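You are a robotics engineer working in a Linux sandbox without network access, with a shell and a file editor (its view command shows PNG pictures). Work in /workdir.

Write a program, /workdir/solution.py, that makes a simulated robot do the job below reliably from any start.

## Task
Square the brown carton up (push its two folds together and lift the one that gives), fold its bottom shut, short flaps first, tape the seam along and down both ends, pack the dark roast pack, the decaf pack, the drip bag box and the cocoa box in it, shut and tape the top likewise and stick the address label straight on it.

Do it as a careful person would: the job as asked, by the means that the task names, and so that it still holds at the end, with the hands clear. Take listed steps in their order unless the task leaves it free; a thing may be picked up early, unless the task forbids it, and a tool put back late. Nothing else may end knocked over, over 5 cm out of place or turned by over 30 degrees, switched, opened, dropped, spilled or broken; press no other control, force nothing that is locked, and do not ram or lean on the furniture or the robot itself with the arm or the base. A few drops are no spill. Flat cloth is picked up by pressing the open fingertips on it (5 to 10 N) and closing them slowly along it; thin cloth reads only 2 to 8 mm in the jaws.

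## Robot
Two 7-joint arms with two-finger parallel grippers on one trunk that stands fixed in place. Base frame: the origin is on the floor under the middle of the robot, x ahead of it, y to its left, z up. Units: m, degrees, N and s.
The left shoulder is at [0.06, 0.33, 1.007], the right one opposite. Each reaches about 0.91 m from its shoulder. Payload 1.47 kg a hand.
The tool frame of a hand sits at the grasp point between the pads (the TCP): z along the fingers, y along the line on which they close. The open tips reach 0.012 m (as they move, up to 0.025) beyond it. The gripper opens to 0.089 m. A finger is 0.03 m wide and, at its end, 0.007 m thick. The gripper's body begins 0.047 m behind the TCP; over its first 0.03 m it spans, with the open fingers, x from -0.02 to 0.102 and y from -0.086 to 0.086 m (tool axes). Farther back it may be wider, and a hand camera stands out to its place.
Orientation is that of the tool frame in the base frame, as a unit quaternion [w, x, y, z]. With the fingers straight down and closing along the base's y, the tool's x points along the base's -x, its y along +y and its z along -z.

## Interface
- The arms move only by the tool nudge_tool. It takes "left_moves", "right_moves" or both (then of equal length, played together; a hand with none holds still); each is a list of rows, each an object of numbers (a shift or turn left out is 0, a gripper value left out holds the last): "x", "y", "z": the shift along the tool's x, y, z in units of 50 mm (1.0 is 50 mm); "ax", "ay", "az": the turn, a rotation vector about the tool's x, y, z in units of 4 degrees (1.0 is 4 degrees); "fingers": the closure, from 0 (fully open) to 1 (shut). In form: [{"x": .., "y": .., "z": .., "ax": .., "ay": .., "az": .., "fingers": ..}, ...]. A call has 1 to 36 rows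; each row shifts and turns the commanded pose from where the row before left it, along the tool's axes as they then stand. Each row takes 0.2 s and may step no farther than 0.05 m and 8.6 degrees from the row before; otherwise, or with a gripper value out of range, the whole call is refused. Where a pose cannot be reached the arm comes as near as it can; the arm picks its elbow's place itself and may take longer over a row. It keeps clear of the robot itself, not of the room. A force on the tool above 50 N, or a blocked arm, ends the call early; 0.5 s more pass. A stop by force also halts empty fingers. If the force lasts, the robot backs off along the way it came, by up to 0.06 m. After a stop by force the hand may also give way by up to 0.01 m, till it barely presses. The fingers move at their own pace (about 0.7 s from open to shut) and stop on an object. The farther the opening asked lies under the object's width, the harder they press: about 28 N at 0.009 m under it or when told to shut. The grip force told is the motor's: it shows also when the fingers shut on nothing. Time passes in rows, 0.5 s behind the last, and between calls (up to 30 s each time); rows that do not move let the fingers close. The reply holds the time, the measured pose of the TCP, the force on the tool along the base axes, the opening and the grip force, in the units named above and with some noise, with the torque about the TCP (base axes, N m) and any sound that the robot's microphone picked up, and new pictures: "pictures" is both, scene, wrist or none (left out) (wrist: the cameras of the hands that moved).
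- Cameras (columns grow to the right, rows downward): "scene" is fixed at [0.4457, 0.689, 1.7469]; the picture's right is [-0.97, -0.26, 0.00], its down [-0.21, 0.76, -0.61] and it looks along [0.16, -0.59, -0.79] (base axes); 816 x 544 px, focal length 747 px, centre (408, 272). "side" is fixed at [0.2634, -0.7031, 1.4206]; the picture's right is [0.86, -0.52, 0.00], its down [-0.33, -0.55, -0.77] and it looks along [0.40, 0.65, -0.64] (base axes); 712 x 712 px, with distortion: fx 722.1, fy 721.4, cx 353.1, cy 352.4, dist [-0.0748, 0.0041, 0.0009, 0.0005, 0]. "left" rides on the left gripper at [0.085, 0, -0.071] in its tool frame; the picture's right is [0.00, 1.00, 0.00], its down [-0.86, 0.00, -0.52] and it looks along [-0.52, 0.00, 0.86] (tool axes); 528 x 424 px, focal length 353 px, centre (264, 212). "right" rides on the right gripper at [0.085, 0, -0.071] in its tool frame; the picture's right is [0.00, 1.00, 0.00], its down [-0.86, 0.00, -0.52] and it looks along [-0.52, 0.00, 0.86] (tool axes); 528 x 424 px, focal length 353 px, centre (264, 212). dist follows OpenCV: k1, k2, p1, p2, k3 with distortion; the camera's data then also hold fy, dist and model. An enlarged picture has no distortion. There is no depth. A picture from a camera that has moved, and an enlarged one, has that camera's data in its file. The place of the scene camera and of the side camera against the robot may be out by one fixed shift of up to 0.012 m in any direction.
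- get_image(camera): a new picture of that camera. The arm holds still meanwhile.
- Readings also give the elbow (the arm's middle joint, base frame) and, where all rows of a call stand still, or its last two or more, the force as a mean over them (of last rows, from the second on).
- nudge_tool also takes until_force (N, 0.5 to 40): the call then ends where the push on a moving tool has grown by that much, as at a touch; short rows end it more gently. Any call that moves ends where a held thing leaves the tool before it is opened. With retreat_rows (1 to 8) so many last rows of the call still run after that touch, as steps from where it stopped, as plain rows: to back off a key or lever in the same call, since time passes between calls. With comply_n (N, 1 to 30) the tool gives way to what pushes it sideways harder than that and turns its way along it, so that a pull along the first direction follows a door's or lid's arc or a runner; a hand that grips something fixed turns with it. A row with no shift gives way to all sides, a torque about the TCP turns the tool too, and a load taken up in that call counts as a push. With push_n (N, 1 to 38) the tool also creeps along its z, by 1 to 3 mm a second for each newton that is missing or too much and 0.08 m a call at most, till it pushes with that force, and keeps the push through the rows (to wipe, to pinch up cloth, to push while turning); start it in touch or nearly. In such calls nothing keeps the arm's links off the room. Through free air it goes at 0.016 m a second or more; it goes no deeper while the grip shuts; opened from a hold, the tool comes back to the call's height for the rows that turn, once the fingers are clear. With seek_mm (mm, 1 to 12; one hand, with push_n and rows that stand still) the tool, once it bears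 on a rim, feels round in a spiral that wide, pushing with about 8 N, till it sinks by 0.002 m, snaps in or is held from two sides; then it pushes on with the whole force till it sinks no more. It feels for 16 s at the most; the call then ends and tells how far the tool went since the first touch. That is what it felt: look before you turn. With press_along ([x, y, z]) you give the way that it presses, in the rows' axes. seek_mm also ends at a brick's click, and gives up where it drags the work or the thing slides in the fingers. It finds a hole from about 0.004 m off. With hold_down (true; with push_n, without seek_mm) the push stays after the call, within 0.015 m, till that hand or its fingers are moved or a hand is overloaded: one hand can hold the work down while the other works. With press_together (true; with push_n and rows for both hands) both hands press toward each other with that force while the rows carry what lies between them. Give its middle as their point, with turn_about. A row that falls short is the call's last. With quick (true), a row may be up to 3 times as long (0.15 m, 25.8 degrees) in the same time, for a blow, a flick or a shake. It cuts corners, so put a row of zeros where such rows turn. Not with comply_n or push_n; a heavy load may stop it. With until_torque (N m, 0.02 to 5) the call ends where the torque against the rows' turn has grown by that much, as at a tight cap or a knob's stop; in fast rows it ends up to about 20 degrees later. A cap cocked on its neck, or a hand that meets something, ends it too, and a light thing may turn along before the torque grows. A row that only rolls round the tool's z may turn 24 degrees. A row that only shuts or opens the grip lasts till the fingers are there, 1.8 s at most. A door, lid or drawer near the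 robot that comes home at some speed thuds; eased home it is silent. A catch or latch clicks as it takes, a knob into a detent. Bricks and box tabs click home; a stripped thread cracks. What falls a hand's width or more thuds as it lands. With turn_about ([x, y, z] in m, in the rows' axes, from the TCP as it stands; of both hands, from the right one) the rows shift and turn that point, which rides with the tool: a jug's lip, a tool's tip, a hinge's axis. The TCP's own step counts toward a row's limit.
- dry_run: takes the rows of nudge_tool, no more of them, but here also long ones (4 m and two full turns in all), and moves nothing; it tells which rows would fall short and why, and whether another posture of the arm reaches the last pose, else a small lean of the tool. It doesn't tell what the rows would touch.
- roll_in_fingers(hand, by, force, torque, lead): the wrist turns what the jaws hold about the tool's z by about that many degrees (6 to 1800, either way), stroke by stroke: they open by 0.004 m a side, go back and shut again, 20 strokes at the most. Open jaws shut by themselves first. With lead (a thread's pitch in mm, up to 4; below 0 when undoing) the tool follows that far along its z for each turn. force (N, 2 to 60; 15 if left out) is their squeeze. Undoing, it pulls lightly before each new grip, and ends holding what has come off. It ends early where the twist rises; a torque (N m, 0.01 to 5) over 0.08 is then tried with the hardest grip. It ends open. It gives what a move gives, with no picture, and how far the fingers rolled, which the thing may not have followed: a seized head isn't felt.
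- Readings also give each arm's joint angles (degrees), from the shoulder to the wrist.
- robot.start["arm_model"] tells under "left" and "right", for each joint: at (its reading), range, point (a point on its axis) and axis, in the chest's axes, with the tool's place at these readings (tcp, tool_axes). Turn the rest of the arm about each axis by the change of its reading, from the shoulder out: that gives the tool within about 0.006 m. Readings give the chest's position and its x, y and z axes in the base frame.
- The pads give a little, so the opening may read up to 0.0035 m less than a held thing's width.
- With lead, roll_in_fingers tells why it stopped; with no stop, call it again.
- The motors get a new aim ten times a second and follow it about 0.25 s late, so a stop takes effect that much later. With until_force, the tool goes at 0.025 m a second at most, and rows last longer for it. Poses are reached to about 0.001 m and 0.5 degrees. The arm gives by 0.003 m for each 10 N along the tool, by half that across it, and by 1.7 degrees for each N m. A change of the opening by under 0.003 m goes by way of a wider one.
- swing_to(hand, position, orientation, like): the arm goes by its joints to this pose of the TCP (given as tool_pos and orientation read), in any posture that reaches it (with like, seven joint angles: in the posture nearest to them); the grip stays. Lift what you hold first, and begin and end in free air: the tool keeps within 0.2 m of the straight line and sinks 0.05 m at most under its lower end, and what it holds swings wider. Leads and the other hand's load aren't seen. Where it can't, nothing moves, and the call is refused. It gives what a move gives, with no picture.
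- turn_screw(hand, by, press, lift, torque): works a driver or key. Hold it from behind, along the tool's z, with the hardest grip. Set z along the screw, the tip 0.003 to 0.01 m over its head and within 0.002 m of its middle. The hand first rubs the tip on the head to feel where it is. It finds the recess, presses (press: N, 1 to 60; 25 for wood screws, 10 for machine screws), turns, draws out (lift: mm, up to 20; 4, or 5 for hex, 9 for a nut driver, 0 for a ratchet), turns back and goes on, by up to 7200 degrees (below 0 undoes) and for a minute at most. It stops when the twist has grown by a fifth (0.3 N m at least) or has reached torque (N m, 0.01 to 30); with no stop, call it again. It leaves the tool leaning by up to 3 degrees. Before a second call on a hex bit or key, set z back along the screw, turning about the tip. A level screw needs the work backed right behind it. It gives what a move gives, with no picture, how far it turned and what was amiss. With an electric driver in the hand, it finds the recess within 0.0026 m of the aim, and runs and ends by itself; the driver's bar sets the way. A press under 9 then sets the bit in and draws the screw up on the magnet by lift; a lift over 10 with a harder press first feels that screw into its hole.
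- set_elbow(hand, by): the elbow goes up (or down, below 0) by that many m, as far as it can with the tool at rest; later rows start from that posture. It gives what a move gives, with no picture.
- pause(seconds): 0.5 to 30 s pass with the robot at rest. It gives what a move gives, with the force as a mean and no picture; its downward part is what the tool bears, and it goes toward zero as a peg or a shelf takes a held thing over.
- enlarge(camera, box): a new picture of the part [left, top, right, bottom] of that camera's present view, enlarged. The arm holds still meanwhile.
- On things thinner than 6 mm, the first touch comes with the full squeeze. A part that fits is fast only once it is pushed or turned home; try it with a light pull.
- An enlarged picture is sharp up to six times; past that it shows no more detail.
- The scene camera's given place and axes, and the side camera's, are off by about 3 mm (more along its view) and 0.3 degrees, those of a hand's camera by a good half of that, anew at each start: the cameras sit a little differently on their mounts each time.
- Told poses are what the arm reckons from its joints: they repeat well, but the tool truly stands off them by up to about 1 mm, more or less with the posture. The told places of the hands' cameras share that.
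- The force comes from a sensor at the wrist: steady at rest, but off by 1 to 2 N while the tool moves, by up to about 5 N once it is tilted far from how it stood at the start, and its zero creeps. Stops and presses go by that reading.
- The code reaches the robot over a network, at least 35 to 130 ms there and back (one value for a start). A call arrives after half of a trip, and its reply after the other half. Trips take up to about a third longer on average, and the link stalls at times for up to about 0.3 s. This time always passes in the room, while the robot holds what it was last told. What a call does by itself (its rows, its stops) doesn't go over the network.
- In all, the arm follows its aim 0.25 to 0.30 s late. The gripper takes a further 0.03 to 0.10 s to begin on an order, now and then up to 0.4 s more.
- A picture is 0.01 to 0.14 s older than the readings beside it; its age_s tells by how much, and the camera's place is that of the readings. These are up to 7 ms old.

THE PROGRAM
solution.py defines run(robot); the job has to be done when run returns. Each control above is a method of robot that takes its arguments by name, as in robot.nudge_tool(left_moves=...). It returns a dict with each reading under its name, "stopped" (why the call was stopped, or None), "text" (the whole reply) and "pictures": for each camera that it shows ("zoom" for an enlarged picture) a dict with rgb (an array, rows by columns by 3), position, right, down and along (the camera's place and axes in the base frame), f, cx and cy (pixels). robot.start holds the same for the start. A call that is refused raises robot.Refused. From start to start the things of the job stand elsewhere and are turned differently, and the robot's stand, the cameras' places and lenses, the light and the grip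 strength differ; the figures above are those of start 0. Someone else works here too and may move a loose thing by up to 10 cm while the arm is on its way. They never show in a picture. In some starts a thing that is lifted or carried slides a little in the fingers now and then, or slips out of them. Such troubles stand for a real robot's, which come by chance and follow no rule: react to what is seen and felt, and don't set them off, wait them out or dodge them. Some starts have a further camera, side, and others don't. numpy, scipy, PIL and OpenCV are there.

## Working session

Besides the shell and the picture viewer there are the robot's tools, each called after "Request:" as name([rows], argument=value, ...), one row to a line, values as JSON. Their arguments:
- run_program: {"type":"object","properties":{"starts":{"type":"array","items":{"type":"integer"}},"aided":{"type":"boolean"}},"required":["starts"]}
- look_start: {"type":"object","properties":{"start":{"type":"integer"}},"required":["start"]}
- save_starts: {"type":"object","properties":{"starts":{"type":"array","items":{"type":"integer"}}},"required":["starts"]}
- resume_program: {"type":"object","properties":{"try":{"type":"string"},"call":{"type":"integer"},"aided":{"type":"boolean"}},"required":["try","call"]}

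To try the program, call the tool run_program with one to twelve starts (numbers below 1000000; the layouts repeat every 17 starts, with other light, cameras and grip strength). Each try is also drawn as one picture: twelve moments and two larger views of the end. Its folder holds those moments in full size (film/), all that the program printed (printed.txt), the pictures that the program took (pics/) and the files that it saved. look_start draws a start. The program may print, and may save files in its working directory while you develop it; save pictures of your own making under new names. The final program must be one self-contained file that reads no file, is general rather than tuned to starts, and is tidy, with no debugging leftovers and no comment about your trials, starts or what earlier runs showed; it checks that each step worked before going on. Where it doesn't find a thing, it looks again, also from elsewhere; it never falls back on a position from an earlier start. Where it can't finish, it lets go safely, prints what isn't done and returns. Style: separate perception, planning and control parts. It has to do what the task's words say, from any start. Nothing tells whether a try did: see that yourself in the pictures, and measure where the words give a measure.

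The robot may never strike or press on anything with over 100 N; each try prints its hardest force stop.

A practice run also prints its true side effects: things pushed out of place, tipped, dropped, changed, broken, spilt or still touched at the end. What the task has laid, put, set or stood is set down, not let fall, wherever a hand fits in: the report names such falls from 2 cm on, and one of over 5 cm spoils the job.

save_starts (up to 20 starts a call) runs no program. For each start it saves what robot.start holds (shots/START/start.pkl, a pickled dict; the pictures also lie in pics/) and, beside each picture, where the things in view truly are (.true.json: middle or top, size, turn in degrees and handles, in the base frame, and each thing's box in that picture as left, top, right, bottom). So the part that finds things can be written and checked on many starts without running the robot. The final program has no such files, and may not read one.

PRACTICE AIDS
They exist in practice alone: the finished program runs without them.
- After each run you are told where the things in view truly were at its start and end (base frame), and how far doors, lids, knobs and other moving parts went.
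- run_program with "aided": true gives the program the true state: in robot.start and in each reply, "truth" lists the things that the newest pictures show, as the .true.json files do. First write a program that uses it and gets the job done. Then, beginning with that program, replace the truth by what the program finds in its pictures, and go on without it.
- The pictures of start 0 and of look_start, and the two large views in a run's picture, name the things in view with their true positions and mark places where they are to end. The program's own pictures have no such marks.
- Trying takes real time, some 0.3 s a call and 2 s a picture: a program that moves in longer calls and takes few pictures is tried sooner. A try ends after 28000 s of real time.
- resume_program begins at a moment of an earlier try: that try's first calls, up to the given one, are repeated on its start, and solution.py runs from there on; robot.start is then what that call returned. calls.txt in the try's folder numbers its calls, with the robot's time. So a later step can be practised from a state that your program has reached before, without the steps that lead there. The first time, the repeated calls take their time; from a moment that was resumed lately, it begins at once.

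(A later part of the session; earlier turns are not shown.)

```bash
cd /workdir; wc -l src/*.py; cat src/mk.sh
```

```text
  151 src/a_geom.py
  332 src/b_perc.py
  506 src/c_plan.py
  174 src/d_ctrl.py
   89 src/dev.py
  665 src/e_job.py
   11 src/x1.py
   26 src/x10.py
    1 src/x11.py
   12 src/x2.py
   11 src/x3.py
   19 src/x4.py
    7 src/x5.py
   11 src/x6.py
    8 src/x7.py
    8 src/x8.py
   25 src/x9.py
 2056 total
#!/bin/bash
# usage: mk.sh [experiment.py]
cd /workdir/src
if [ -n "$1" ]; then cat a_geom.py $(ls b_perc.py 2>/dev/null) c_plan.py d_ctrl.py e_job.py dev.py $1 > ../solution.py
else cat a_geom.py b_perc.py c_plan.py d_ctrl.py e_job.py > ../solution.py; fi
python3 -c "import ast;ast.parse(open('/workdir/solution.py').read())"
```

```bash
cd /workdir; sed -n 1,330p src/e_job.py
```

```text
# ----------------------------------------------------------------------------------------------
# Looking: takes the cameras to their viewpoints and keeps what is known of the table
# ----------------------------------------------------------------------------------------------
class Scene:
    def __init__(self, arms):
        self.arms, self.greys = arms, {}
        self.flat = self.box = self.gun = self.label = self.work = None
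        self.goods, self.hand_for, self.packed = {}, {}, []
        self.views = []

    def view(self, hand):
        view = View(self.arms.picture(hand), self.arms.width(hand), self.greys.get(hand))
        self.greys[hand] = view.grey
        return view

    def views_from(self, poses):
        self.arms.go_both(poses, widths=dict.fromkeys(poses, FULL_WIDTH))
        self.views = [self.view(hand) for hand in poses]
        return self.views

    def look(self, what, find, *viewpoints):
        """Go to one viewpoint ({hand: pose}) after the other until find sees the thing."""
        for poses in viewpoints:
            found = find(self.views_from(poses))
            if found is not None:
                return found
        raise Trouble('%s cannot be found' % what)

    def see_all(self):
        views = []

        def find(new_views):
            views.extend(new_views)
            found = [find_flat(views), find_gun(views), find_label(views)] + [find_good(views, name) for name in GOODS]
            return None if None in found else found

        self.flat, self.gun, self.label, *goods = self.look('a thing of the job', find, *table_views(*HANDS))
        self.goods = dict(zip(GOODS, goods))
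        self.hand_for, self.work = share_out(self.goods), work_place(self.label)

    def see_flat(self):
        self.flat = self.look('the flat carton', find_flat, *table_views(*HANDS, asides=(0.2, 0.3)))
        return self.flat

    def lies_flat(self, near):
        return find_flat(self.views_from({hand: carton_view(hand, near.point) for hand in HANDS})) is not None

    def see_good(self, name):
        hand = self.hand_for[name]
        self.goods[name] = self.look('the ' + name, lambda views: find_good(views, name),
                                     {hand: close_view(hand, self.goods[name].point)}, *table_views(*HANDS))
        return self.goods[name]

    def see_gun(self):
        self.gun = self.look('the tape gun', find_gun, {'right': close_view('right', self.gun.at(-0.03))},
                             *table_views('right'))
        return self.gun

    def see_label(self):
        self.label = self.look('the label', find_label, {'left': close_view('left', self.label.point)},
                               *table_views('left'))
        return self.label

    def see_carton(self, *guesses, hands=HANDS):
        """Guesses are (shape, place), the likeliest first."""
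        shape, near = guesses[0]
        middle = near.point * (1, 1, 0) + shape.middle * Z
        self.box = self.look('the carton', lambda views: find_carton(views, guesses),
                             {hand: carton_view(hand, middle) for hand in hands}, *table_views(*hands))
        self.arms.home(*hands)
        return self.box

    def solids(self, but):
        """What stands on the table, but for one good and the carton."""
        return ([good for name, good in self.goods.items() if name != but]
                + gun_blocks(self.gun) + [feeder_block(self.label)])


# ----------------------------------------------------------------------------------------------
# The job
# ----------------------------------------------------------------------------------------------
class Step:
    """A step of the job: act makes one try at it, and done looks whether it has worked."""

    TRIES = 3

    def __init__(self, scene, text):
        self.scene, self.arms, self.text = scene, scene.arms, text

    def act(self):
        raise NotImplementedError

    def done(self):
        raise NotImplementedError

    def put_back(self):
        """Set down what a hand still carries."""

    def let_go(self):
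        """Lift both hands clear, empty them and bring them home."""
        arms = self.arms
        arms.rebase()
        for hand in sorted(HANDS, key=lambda hand: -arms.aim[hand][0][2]):
            with suppress(OutOfReach):
                arms.go(hand, *lifting_clear(hand, arms.aim[hand]), step=0.02)
        if any(arms.carrying.values()):
            self.put_back()
        arms.home()

    def carry_out(self):
        for _ in range(self.TRIES):
            try:
                self.act()
            except Trouble as trouble:
                print('While %s: %s.' % (self.text, trouble))
                self.let_go()
            if self.done():
                return
        raise Trouble('it has not worked in %d tries' % self.TRIES)

    def note(self, text, hand='right'):
        pass


class Survey(Step):
    def act(self):
        for hand in sorted(HANDS, key=lambda hand: SIDE[hand] * self.arms.aim[hand][0][1]):
            self.arms.swing(hand, table_view(hand), READY_POSTURE)
        self.scene.see_all()

    def done(self):
        return self.scene.work is not None


class Squaring(Step):
    TRIES = 4

    def __init__(self, scene):
        super().__init__(scene, 'squaring the carton up')
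        self.hinge = None       # of the opened carton

    def act(self):
        if self.hinge is None:
            self.make_room()
            self.open_up(hinge_of_flat(self.scene.see_flat()))
        else:
            self.bend_again(self.scene.box)

    def done(self):
        if self.hinge is not None and self.scene.lies_flat(tube_on(self.hinge)):
            self.hinge = None
        return self.hinge is not None and -5 < self.scene.see_carton((TUBE, tube_on(self.hinge))).skew < 16

    def make_room(self):
        """Slide the goods away from where the hands and the carton have to go."""
        def in_the_way():
            return [name for name, good in scene.goods.items() if min(good.clearance(block) for block in room) < -0.002]

        scene = self.scene
        room = work_room(scene.flat, scene.work, scene.gun)
        for _ in range(3):
            for name in in_the_way():
                good, hand = scene.see_good(name), scene.hand_for[name]
                slide = find_clearing(hand, good, scene.solids(name), scene.label, scene.flat, scene.work, room)
                if slide is not None and name in in_the_way():
                    self.arms.slide(hand, *slide)
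                    scene.see_good(name)
        if in_the_way():
            raise Trouble('the %s is in the way' % in_the_way()[0])

    def lift_fold(self, hinge):
        """Push the folds together and lift the left one; the hands feel whether it comes along."""
        arms = self.arms
        arms.go_both({hand: raised(hand, pose, 1.02) for hand, pose in squeezing(hinge, 0.02).items()},
                     squeezing(hinge, 0.012, 0.06), widths=dict.fromkeys(HANDS, 0))
        arms.settle()
        if not arms.go_both(squeezing(hinge, 0.01), guard=10):
            raise Trouble('there is no room beside the folds')
        free = arms.squeeze(hinge.y)
        arms.go_both(squeezing(hinge, -SQUEEZE), step=0.002)
        arms.go_both(*[unfolding(hinge, angle, 0) for angle in sweep(0, 10, 1)])
        self.note('squeeze %.1f' % (arms.squeeze(hinge.y) - free))
        if arms.squeeze(hinge.y) - free < 8:
            raise Trouble('the fold does not give')
        arms.go_both(*[unfolding(hinge, angle, 0) for angle in sweep(10, 30, 2.5)])
        self.note('squeeze2 %.1f' % (arms.squeeze(hinge.y) - free))
        if arms.squeeze(hinge.y) - free < 2:
            raise Trouble('the fold has slipped off the fingertips')

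    def open_up(self, hinge):
        arms, slide = self.arms, squaring_slide(hinge)
        self.lift_fold(hinge)
        arms.go_both(*[unfolding(hinge, angle, slide) for angle in sweep(30, 96, 2.5)])
        arms.go('right', *[shifted(arms.aim['right'], up * Z - aside * hinge.y)
                           for aside, up in ((0.03, 0.01), (0.06, 0.08), (0.14, 0.22))], step=0.025)
        self.hinge = Place(hinge.at(0, slide), hinge.yaw)
        self.overbend([bending(self.hinge, angle, ramp(angle, (113, 0.222), (124, 0.2)), ramp(angle, (110, 0), (115, 0.004)))
                       for angle in sweep(96, OVERBEND, 2.5)], 15)

    def bend_again(self, tube):
        if tube.skew > 0:
            raise Trouble('the walls lean too far past square')
        self.hinge = hinge_of_tube(tube, 90 + tube.skew)
        self.arms.go('left', beside_wall(self.hinge, 75 + tube.skew), width=0)
        self.overbend([bending(self.hinge, angle) for angle in sweep(72 + tube.skew, OVERBEND, 3)], 12)

    def overbend(self, path, seconds):
        """Hold the walls well past square, so that they spring back to square."""
        arms = self.arms
        arms.go('left', *path)
        arms.wait(seconds)
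        arms.go('left', *[bending(self.hinge, angle) for angle in sweep(OVERBEND, 62, 4)], beside_wall(self.hinge, 62))
        arms.home()


class Carrying(Step):
    """A step in which the carton is turned between both hands."""

    def clamp(self, box, grip):
        """Close in on the long walls; gives the gap that squeezes them firmly enough."""
        arms = self.arms
        arms.go_both(clamp_approach(box, grip), clamp_poses(box, 0.02, grip), widths={'left': 0, 'right': FULL_WIDTH})
        arms.settle()
        free, gap = arms.squeeze(box.y), 0.002
        while gap > -0.03:
            arms.go_both(clamp_poses(box, gap, grip), step=0.006)
            squeeze = arms.squeeze(box.y) - free
            if squeeze > 9:
                return gap
            gap -= max(0.001, (10.5 - max(squeeze, 4)) / 1300)
        raise Trouble('the hands have not met the carton')

    def carry(self, box, path, grip):
        def follow(places, gap, **options):
            self.arms.go_both(*[clamp_poses(place, gap, grip) for place in places], **options)

        gap, down = self.clamp(box, grip), set_down(path[-1])
        follow([box.lifted(0.012)] + path, gap, step=0.015, turn=6)
        follow([down.lifted(0.014)], gap, step=0.015)
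        follow([down], gap, step=0.004)
        follow([down], gap + 0.014, step=0.004)
        self.arms.go_both(clamp_poses(down, 0.02, grip), clamp_approach(down, grip))
        self.arms.home()


class StandingUp(Carrying):
    def act(self):
        self.carry(self.scene.box, stand_up_path(self.scene.box, self.scene.work), (0.025, -0.01))

    def done(self):
        scene = self.scene
        return scene.see_carton((BOTTOM.open, scene.work), (TUBE, scene.box), (TUBE, scene.work)).shape is BOTTOM.open


class TurningOver(Carrying):
    def act(self):
        self.carry(self.scene.box, turn_over_path(self.scene.box, self.scene.work), (0, -0.02))

    def done(self):
        """The bottom's tape now shows at the foot of the near end wall."""
        scene = self.scene
        if tape_on_leg(scene.see_carton((TOP.open, scene.work)), scene.views[0], -1, -1) > CLEAR_TAPE:
            return True
        if tape_on_seam(scene.see_carton((BOTTOM.shut, scene.box)), scene.views[0]) < CLEAR_TAPE:
            raise Trouble('the carton lies on its side')
        return False


class Folding(Step):
    def __init__(self, scene, opening):
        super().__init__(scene, 'folding its %s shut' % opening.name)
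        self.opening = opening

    def act(self):
        arms, box = self.arms, self.scene.box
        if box.shape is self.opening.open:
            self.fold_short_flaps()
        else:
            arms.go('right', beside_long_flap(box, 'right'), width=0)
            self.fold_long_flap('right')
        arms.go('left', beside_long_flap(box, 'left'), width=0)
        self.fold_long_flap('left')
        arms.wait(2)
        arms.go_both(*[{hand: long_flap_pose(box, hand, angle, gap) for hand in HANDS}
                       for angle, gap in [(angle, 0) for angle in sweep(96, 36, 12)] + [(25, 0.07)]])
        arms.home()

    def done(self):
        shapes = self.opening.folded, self.opening.half_folded, self.opening.open
        box = self.scene.see_carton(*[(shape, self.scene.box) for shape in shapes])
        return box.shape is self.opening.folded and min(box.flaps.values()) > 35

    def fold_short_flaps(self):
        """Crease both, then hold them down until the right long flap lies over them."""
        arms, box = self.arms, self.scene.box
        arms.go('right', (box.at(-0.05, -0.16, RIM + 0.06), short_flap_pose(box, -1, 0)[1]), width=0)
        for end in (-1, 1):
            self.crease_short_flap(end)
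        arms.go('right', beside_long_flap(box, 'right'))
        arms.go('left', shifted(short_flaps_hold(box, 0.12), 0.12 * Y), short_flaps_hold(box, 0.12), width=FULL_WIDTH)
        arms.go('left', *[short_flaps_hold(box, height) for height in sweep(0.12, -0.008, 0.013)])
        self.fold_long_flap('right')
        arms.go('left', short_flaps_hold(box, 0.03), short_flaps_hold(box, 0.07), short_flaps_hold(box, 0.125))

    def crease_short_flap(self, end):
        arms, box = self.arms, self.scene.box
        arms.go('right', short_flap_pose(box, end, 0, 0.035))
        arms.settle('right')
        arms.go('right', short_flap_pose(box, end, 0, 0.011))
        arms.go('right', short_flap_pose(box, end, 0), step=0.004)
        arms.go('right', *[short_flap_pose(box, end, angle) for angle in sweep(0, CREASE, 5)])
        arms.go('right', *[short_flap_pose(box, end, angle, 0.003 + (CREASE - angle) * 0.0002) for angle in sweep(CREASE, 50, 10)],
                short_flap_pose(box, end, 45, 0.05))

    def fold_long_flap(self, hand):
        arms, box = self.arms, self.scene.box
        arms.go(hand, long_flap_pose(box, hand, 0, 0.008))
        if not arms.go(hand, *[long_flap_pose(box, hand, angle, -0.003) for angle in (0, 8, 16, 24)], guard=14):
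            arms.go(hand, long_flap_pose(box, hand, 0, 0.02))
            raise Trouble('a long flap is jammed')
        arms.go(hand, *[long_flap_pose(box, hand, angle, -0.003) for angle in sweep(24, 90, 7)],
                long_flap_pose(box, hand, 90, -0.012), step=0.012)


class Taping(Step):
    TRIES = 4

    def __init__(self, scene, opening):
```

```bash
cd /workdir; sed -n 330,700p src/e_job.py
```

```text
    def __init__(self, scene, opening):
        super().__init__(scene, 'taping its ' + opening.name)
        self.opening = opening
        self.gun_place = self.track = None      # where the gun belongs, and its way over the carton
        self.taped = False

    def act(self):
        self.take_gun()
        if not self.taped:
            self.straighten_gun()
            self.lay_tape()
        self.return_gun()

    def done(self):
        scene = self.scene
        box = scene.see_carton((self.opening.shut, scene.box))
        self.taped = tape_on_seam(box, scene.views[0]) > CLEAR_TAPE
        if self.taped:
            near, far = scene.views_from(tape_views(box))
            self.note('tape %.2f %.2f %.2f' % (tape_on_seam(box, near), tape_on_leg(box, near, -1), tape_on_leg(box, far, 1)))
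            self.taped = tape_on_leg(box, near, -1) > CLEAR_TAPE and tape_on_leg(box, far, 1) > FAINT_TAPE
            self.arms.home()
        else:
            scene.see_carton((self.opening.folded, box))
        gun = scene.see_gun()
        self.arms.home()
        return self.taped and gun.gap_to(self.gun_place) < 0.03 and abs(wrap(gun.yaw - self.gun_place.yaw)) < 18

    def put_back(self):
        arms = self.arms
        arms.home('left')
        if self.track is not None:
            arms.go('right', self.track.above())
            self.leave_track()
        self.return_gun()

    def take_gun(self):
        arms, scene = self.arms, self.scene
        self.track, gun = None, scene.see_gun()
        arms.go('right', gun_grasp(gun, 0.15), gun_grasp(gun, 0.07), width=GUN_OPENING)
        arms.settle('right')
        near = find_gun([scene.view('right')], gun)
        if near is None or near.gap_to(gun) > 0.012:
            raise Trouble('the gun is no longer where it was')
        self.gun_place = self.gun_place or gun
        if not arms.go('right', gun_grasp(gun), guard=12) or not 0.017 < arms.grip('right', 0) < 0.027:
            arms.grip('right', GUN_OPENING)
            raise Trouble('the fingers have missed the handle')
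        arms.carrying['right'] = True
        arms.go('right', gun_grasp(gun, 0.02), gun_lifted(gun), step=0.02)

    def straighten_gun(self):
        """The gun's weight turns it in the fingers; turn it back against the left fingertips."""
        arms = self.arms
        arms.go('right', GUN_WAYPOINT, GUN_HANGING)
        arms.home('left')
        arms.go('left', shifted(GUN_STOP, 0.12 * Y), GUN_STOP, width=0)
        arms.settle()
        for _ in range(6):
            gap = arms.pose('left')[0][1] - TIP - arms.pose('right')[0][1] - GUN_PLATE
            if gap < 0.001:
                break
            if not arms.shift('right', gap * Y, guard=14):
                arms.shift('right', -0.05 * Y)
                raise Trouble('the gun does not straighten')
        arms.shift('right', -0.05 * Y)
        arms.go('left', shifted(GUN_STOP, 0.12 * Y))

    def return_gun(self):
        arms, gun = self.arms, self.gun_place
        if arms.aim['right'][0][2] > 1.05:
            arms.go('right', GUN_RETURN)
        arms.go('right', gun_lifted(gun), gun_grasp(gun, 0.14))
        arms.go('right', gun_grasp(gun, 0.02), gun_grasp(gun, -0.001), step=0.012)
        arms.release('right', GUN_OPENING)
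        arms.go('right', gun_grasp(gun, 0.06), gun_grasp(gun, 0.15))
        self.scene.gun = gun
        arms.home('right')

    def confirm_carton(self):
        """Look again with the free hand; the earlier look with both stands unless it has moved."""
        scene, box = self.scene, self.scene.box
        if scene.see_carton((box.shape, box), hands=('left',)).gap_to(box) < 0.015:
            scene.box = box
        return scene.box

    def roll(self, normal, depth, poses, free, wanted):
        """Lead the roller over a face through poses (functions of the depth), keeping its push."""
        for pose in poses:
            self.arms.go('right', pose(depth), step=0.01)
            force = self.arms.force('right') - free
            depth += float(np.clip((wanted - force @ normal) / STIFFNESS, -0.003, 0.003))
            self.note('push %.1f drag %.1f depth %.1f' % (force @ normal, force @ np.cross(self.track.box.y, normal), depth * 1000))
            if force @ np.cross(self.track.box.y, normal) > 6:
                self.arms.shift('right', 0.02 * normal)
                raise Trouble('the gun does not roll')
        return depth

    def lay_tape(self):
        arms, box = self.arms, self.confirm_carton()
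        self.track = track = Track(box)
        arms.go_both({'left': (ready_pose('left')[0] + 0.04 * Z, seam_hold(box, 0)[1]), 'right': track.above()},
                     widths={'left': SEAM_HOLD_WIDTH})
        free_top = arms.force('right')
        arms.go('right', (arms.aim['right'][0], track.end_wall(END_LEG, 0)[1]))
        free_end = arms.force('right')
        arms.go('right', track.above(), track.before())
        arms.swing('right', track.before(), ELBOW_OUT_POSTURE)
        arms.set_elbow('right', box.point[2] + 0.24)
        arms.go('right', track.start_wall(START_LEG, -0.025))
        arms.go('left', seam_hold(box, 0.10), seam_hold(box, 0.07))
        arms.settle()
        arms.go('left', seam_hold(box, -0.0145), step=0.015)
        self.tape_start_wall()
        self.tape_end_wall(self.tape_seam(free_top), free_end)
        arms.go('left', flank_hold(box, 0.0), flank_hold(box, 0.03), step=0.012)
        arms.home('left')
        arms.go('right', track.above())
        self.leave_track()

    def tape_start_wall(self):
        arms, track, normal = self.arms, self.track, self.track.box.x
        free, arms.sounds = arms.force('right'), ''
        depth, push = arms.feel('right', lambda d: track.start_wall(START_LEG, d), normal, -0.013, 0.024, 1.5)
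        track.lengthen(push / STIFFNESS - depth)
        self.note('early %.1f' % ((push / STIFFNESS - depth) * 1000))
        depth = self.roll(normal, 0.005, [partial(track.start_wall, down) for down in (START_LEG, 0.03, 0.008)], free, 5.5)
        if 'rip' not in arms.sounds:
            arms.shift('right', 0.02 * normal)
            raise Trouble('the tape does not stick')
        arms.go('right', *track.first_corner(depth, 0.0025))

    def tape_seam(self, free):
        """Once the tape holds the flaps, the left hand makes way; gives the roller's depth."""
        arms, track, box = self.arms, self.track, self.track.box
        depth = self.roll(Z, 0.005, [partial(track.top, x) for x in (0.082, 0.075)], free, 8)
        arms.go('left', seam_hold(box, 0.0), seam_hold(box, 0.025), step=0.012)
        arms.go('left', flank_hold(box, 0.03), flank_hold(box, 0.004), width=0)
        arms.go('left', flank_hold(box, -0.0125), step=0.006)
        return self.roll(Z, depth, [partial(track.top, x) for x in (0.02, -0.045, 0.012 - END)], free, 8)

    def tape_end_wall(self, top_depth, free):
        """At the leg's foot the gun tips forward until its blade cuts the tape."""
        arms, track = self.arms, self.track
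        arms.go('right', *track.second_corner(top_depth - 0.001, 0.003))
        depth = self.roll(-track.box.x, 0.004, [partial(track.end_wall, down) for down in (0.006, 0.010, 0.016, 0.030, END_LEG)],
                          free, 5.5)
        arms.sounds = ''
        for swing in (-50, -44, -38, -32):
            arms.go('right', track.end_wall(END_LEG, depth - 0.0028, swing), step=0.02)
            if 'snap' in arms.sounds:
                break
        self.note('cut at %d' % swing)
        arms.go('right', track.end_wall(END_LEG, -0.03, swing), track.after())

    def leave_track(self):
        self.arms.go('right', self.track.before())
        self.arms.set_elbow('right', 1.3)
        self.track = None


class Packing(Step):
    TRIES = 4

    def __init__(self, scene, name):
        super().__init__(scene, 'packing the ' + name)
        self.name, self.grasp = name, None

    @property
    def hand(self):
        return self.scene.hand_for[self.name]

    def act(self):
        self.pick()
        self.put_in()

    def done(self):
        scene, hand = self.scene, self.hand
        good = good_in_stack(scene.box, hand, scene.goods[self.name], scene.packed)
        self.arms.go(hand, self.high(stack_entry(scene.box, hand, good)))
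        good = find_good([scene.view(hand)], self.name, good, (good.top - good.size[2], carton_floor(scene.box)))
        self.arms.home(hand)
        box = scene.see_carton((TOP.open, scene.box))
        if good is None or carton_block(box).distance(good.point) > -0.015:
            return False
        scene.packed.append(good)
        del scene.goods[self.name]
        return True

    def put_back(self):
        self.arms.go(self.hand, *turning(self.hand, self.arms.aim[self.hand], self.high(self.grasp)),
                     shifted(self.grasp, 0.075 * Z))
        self.set_down(self.grasp)
        self.arms.go(self.hand, shifted(self.grasp, 0.075 * Z), self.high(self.grasp))

    def high(self, pose):
        """The pose at a height where a carried good clears the carton's flaps."""
        return raised(self.hand, pose, self.scene.box.point[2] + RIM + 0.065)

    def reach(self):
        """Bring the open hand over the good, which is first slid free if need be; gives the grasp."""
        arms, scene, hand, name = self.arms, self.scene, self.hand, self.name
        solid = scene.solids(name) + [carton_block(scene.box)]
        obstacles = solid + [label_block(scene.label)]
        for _ in range(5):
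            good = scene.see_good(name)
            grasp = find_grasp(hand, good, obstacles)
            if grasp is None:
                slide = find_slide(hand, good, solid, obstacles, lambda there: find_grasp(hand, there, obstacles))
                if slide is None:
                    break
                arms.slide(hand, *slide)
                scene.goods[name] = good.moved(slide[1])
                continue
            arms.go(hand, self.high(grasp), shifted(grasp, 0.075 * Z), width=good.size[1] + GOOD_GRIP_PLAY)
            arms.settle(hand)
            near = find_good([scene.view(hand)], name, good)
            if near is not None and near.gap_to(good) < 0.012:
                scene.goods[name] = near
                return good_grasp(near, azimuth_of(grasp[1][:, 0]) + wrap(near.yaw - good.yaw, 180))
            arms.go(hand, self.high(grasp))
        raise Trouble('it cannot be reached')

    def pick(self):
        arms, hand = self.arms, self.hand
        self.grasp = grasp = self.reach()
        width = self.scene.goods[self.name].size[1]
        arms.go(hand, shifted(grasp, 0.035 * Z))
        if not arms.go(hand, grasp, guard=8) or abs(arms.grip(hand, 0) - width) > 0.006:
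            arms.grip(hand, width + GOOD_GRIP_PLAY)
            raise Trouble('the fingers have missed it')
        arms.carrying[hand] = True
        arms.go(hand, shifted(grasp, 0.02 * Z), step=0.01)
        arms.go(hand, shifted(grasp, 0.075 * Z), self.high(grasp))

    def put_in(self):
        arms, scene, hand = self.arms, self.scene, self.hand
        good = good_in_stack(scene.box, hand, scene.goods[self.name], scene.packed)
        spot, entry = good_grasp(good, good.yaw), stack_entry(scene.box, hand, good)
        arms.go(hand, *turning(hand, arms.aim[hand], self.high(entry)))
        arms.settle(hand)
        scene.view(hand)
        clear = max([other.top - good.top + good.size[2] for other in scene.packed] + [0]) + 0.022
        if not arms.go(hand, shifted(entry, clear * Z), shifted(spot, clear * Z), guard=9):
            raise Trouble('it does not go in')
        self.set_down(spot)
        arms.go(hand, shifted(spot, 0.04 * Z), shifted(entry, 0.06 * Z), self.high(entry), step=0.025)

    def set_down(self, pose):
        """Lower the good until it bears, though it may have slid in the fingers, and let it go."""
        arms, hand = self.arms, self.hand
        if arms.go(hand, shifted(pose, 0.006 * Z), guard=7):
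            arms.feel(hand, lambda depth: shifted(pose, -depth * Z), Z, -0.002, 0.055, 3.0)
        elif arms.aim[hand][0][2] > pose[0][2] + 0.022:
            raise Trouble('something is in its way')
        arms.release(hand, self.scene.goods[self.name].size[1] + 0.012)


class Labelling(Step):
    TRIES = 2

    def act(self):
        spot = label_spot(self.scene.box)
        self.peel(self.scene.see_label())
        self.lay(spot)

    def done(self):
        scene = self.scene
        spot = label_spot(scene.see_carton((TOP.shut, scene.box)))
        label = find_label(scene.views, spot.point[2])
        if label is not None:
            self.note('label %.1f %.1f %.1f' % (*(spot.axes.T @ (label.point - spot.point))[:2] * 1000, wrap(label.yaw - spot.yaw, 180)))
        return label is not None and label.gap_to(spot) < 0.02 and abs(wrap(label.yaw - spot.yaw, 180)) < 5

    def peel(self, label):
        arms = self.arms
        arms.go('left', LABEL_WAYPOINT, label_hold(label, 22, -0.04, 0.12), label_hold(label, 20, -0.04, 0.003), width=0.028)
        arms.settle('left')
        arms.go('left', label_hold(label, 17, 0, 0.003), step=0.01)
        arms.grip('left', 0.008)
        arms.grip('left', 0)
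        arms.go('left', label_hold(label, 17, 0, 0.012), label_hold(label, 17, -0.01, 0.05), step=0.005)
        arms.go('left', label_hold(label, 17, -0.02, 0.16), step=0.02)

    def lay(self, spot):
        """The far end goes down first and is dabbed on; then the near end is let go and dabbed."""
        def dab(x, y):
            arms.go('right', shifted(arms.aim['right'], (depth + 0.01) * Z), label_dab(spot, x, y, 0.01),
                    label_dab(spot, x, y, -depth), step=0.008)

        arms = self.arms
        arms.go('left', label_laying(spot, 0.12), label_laying(spot, 0.065), step=0.02)
        arms.settle('left')
        self.scene.view('left')
        arms.go('left', *[label_laying(spot, height) for height in sweep(0.065, 0.012, 0.004)])
        arms.go('right', label_dab(spot, 0.035, 0, 0.12), label_dab(spot, 0.035, 0, 0.03), width=0)
        arms.settle('right')
        depth, _ = arms.feel('right', lambda depth: label_dab(spot, 0.035, 0, -depth), Z, 0.0, 0.02, 5)
        dab(0, 0)
        arms.grip('left', 0.008)
        arms.shift('left', 0.003 * Z - 0.03 * spot.x, step=0.003)
        arms.shift('left', 0.06 * Z - 0.03 * spot.x)
        arms.home('left')
        for x, y in ((-1, 0), (-1, 1), (0, 1), (1, 1), (1, -1), (0, -1), (-1, -1)):
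            dab(0.037 * x, 0.03 * y)
        arms.shift('right', 0.08 * Z)
        arms.home('right')


def job_steps(scene):
    return [Survey(scene, 'finding the things'),
            Squaring(scene),
            StandingUp(scene, 'standing it bottom-up'),
            Folding(scene, BOTTOM),
            Taping(scene, BOTTOM),
            TurningOver(scene, 'turning it over'),
            *[Packing(scene, name) for name in GOODS],
            Folding(scene, TOP),
            Taping(scene, TOP),
            Labelling(scene, 'sticking the label on')]


def run(robot):
    steps = job_steps(Scene(Arms(robot)))
    try:
        while steps:
            steps[0].carry_out()
            steps.pop(0)
        print('The carton is packed, taped and labelled.')
    except Trouble as trouble:
        print('Gave up %s: %s.' % (steps[0].text, trouble))
        print('Not done: %s.' % '; '.join(step.text for step in steps))
        try:
            steps[0].let_go()
        except Trouble as trouble:
            print('The hands stay where they are: %s.' % trouble)
```

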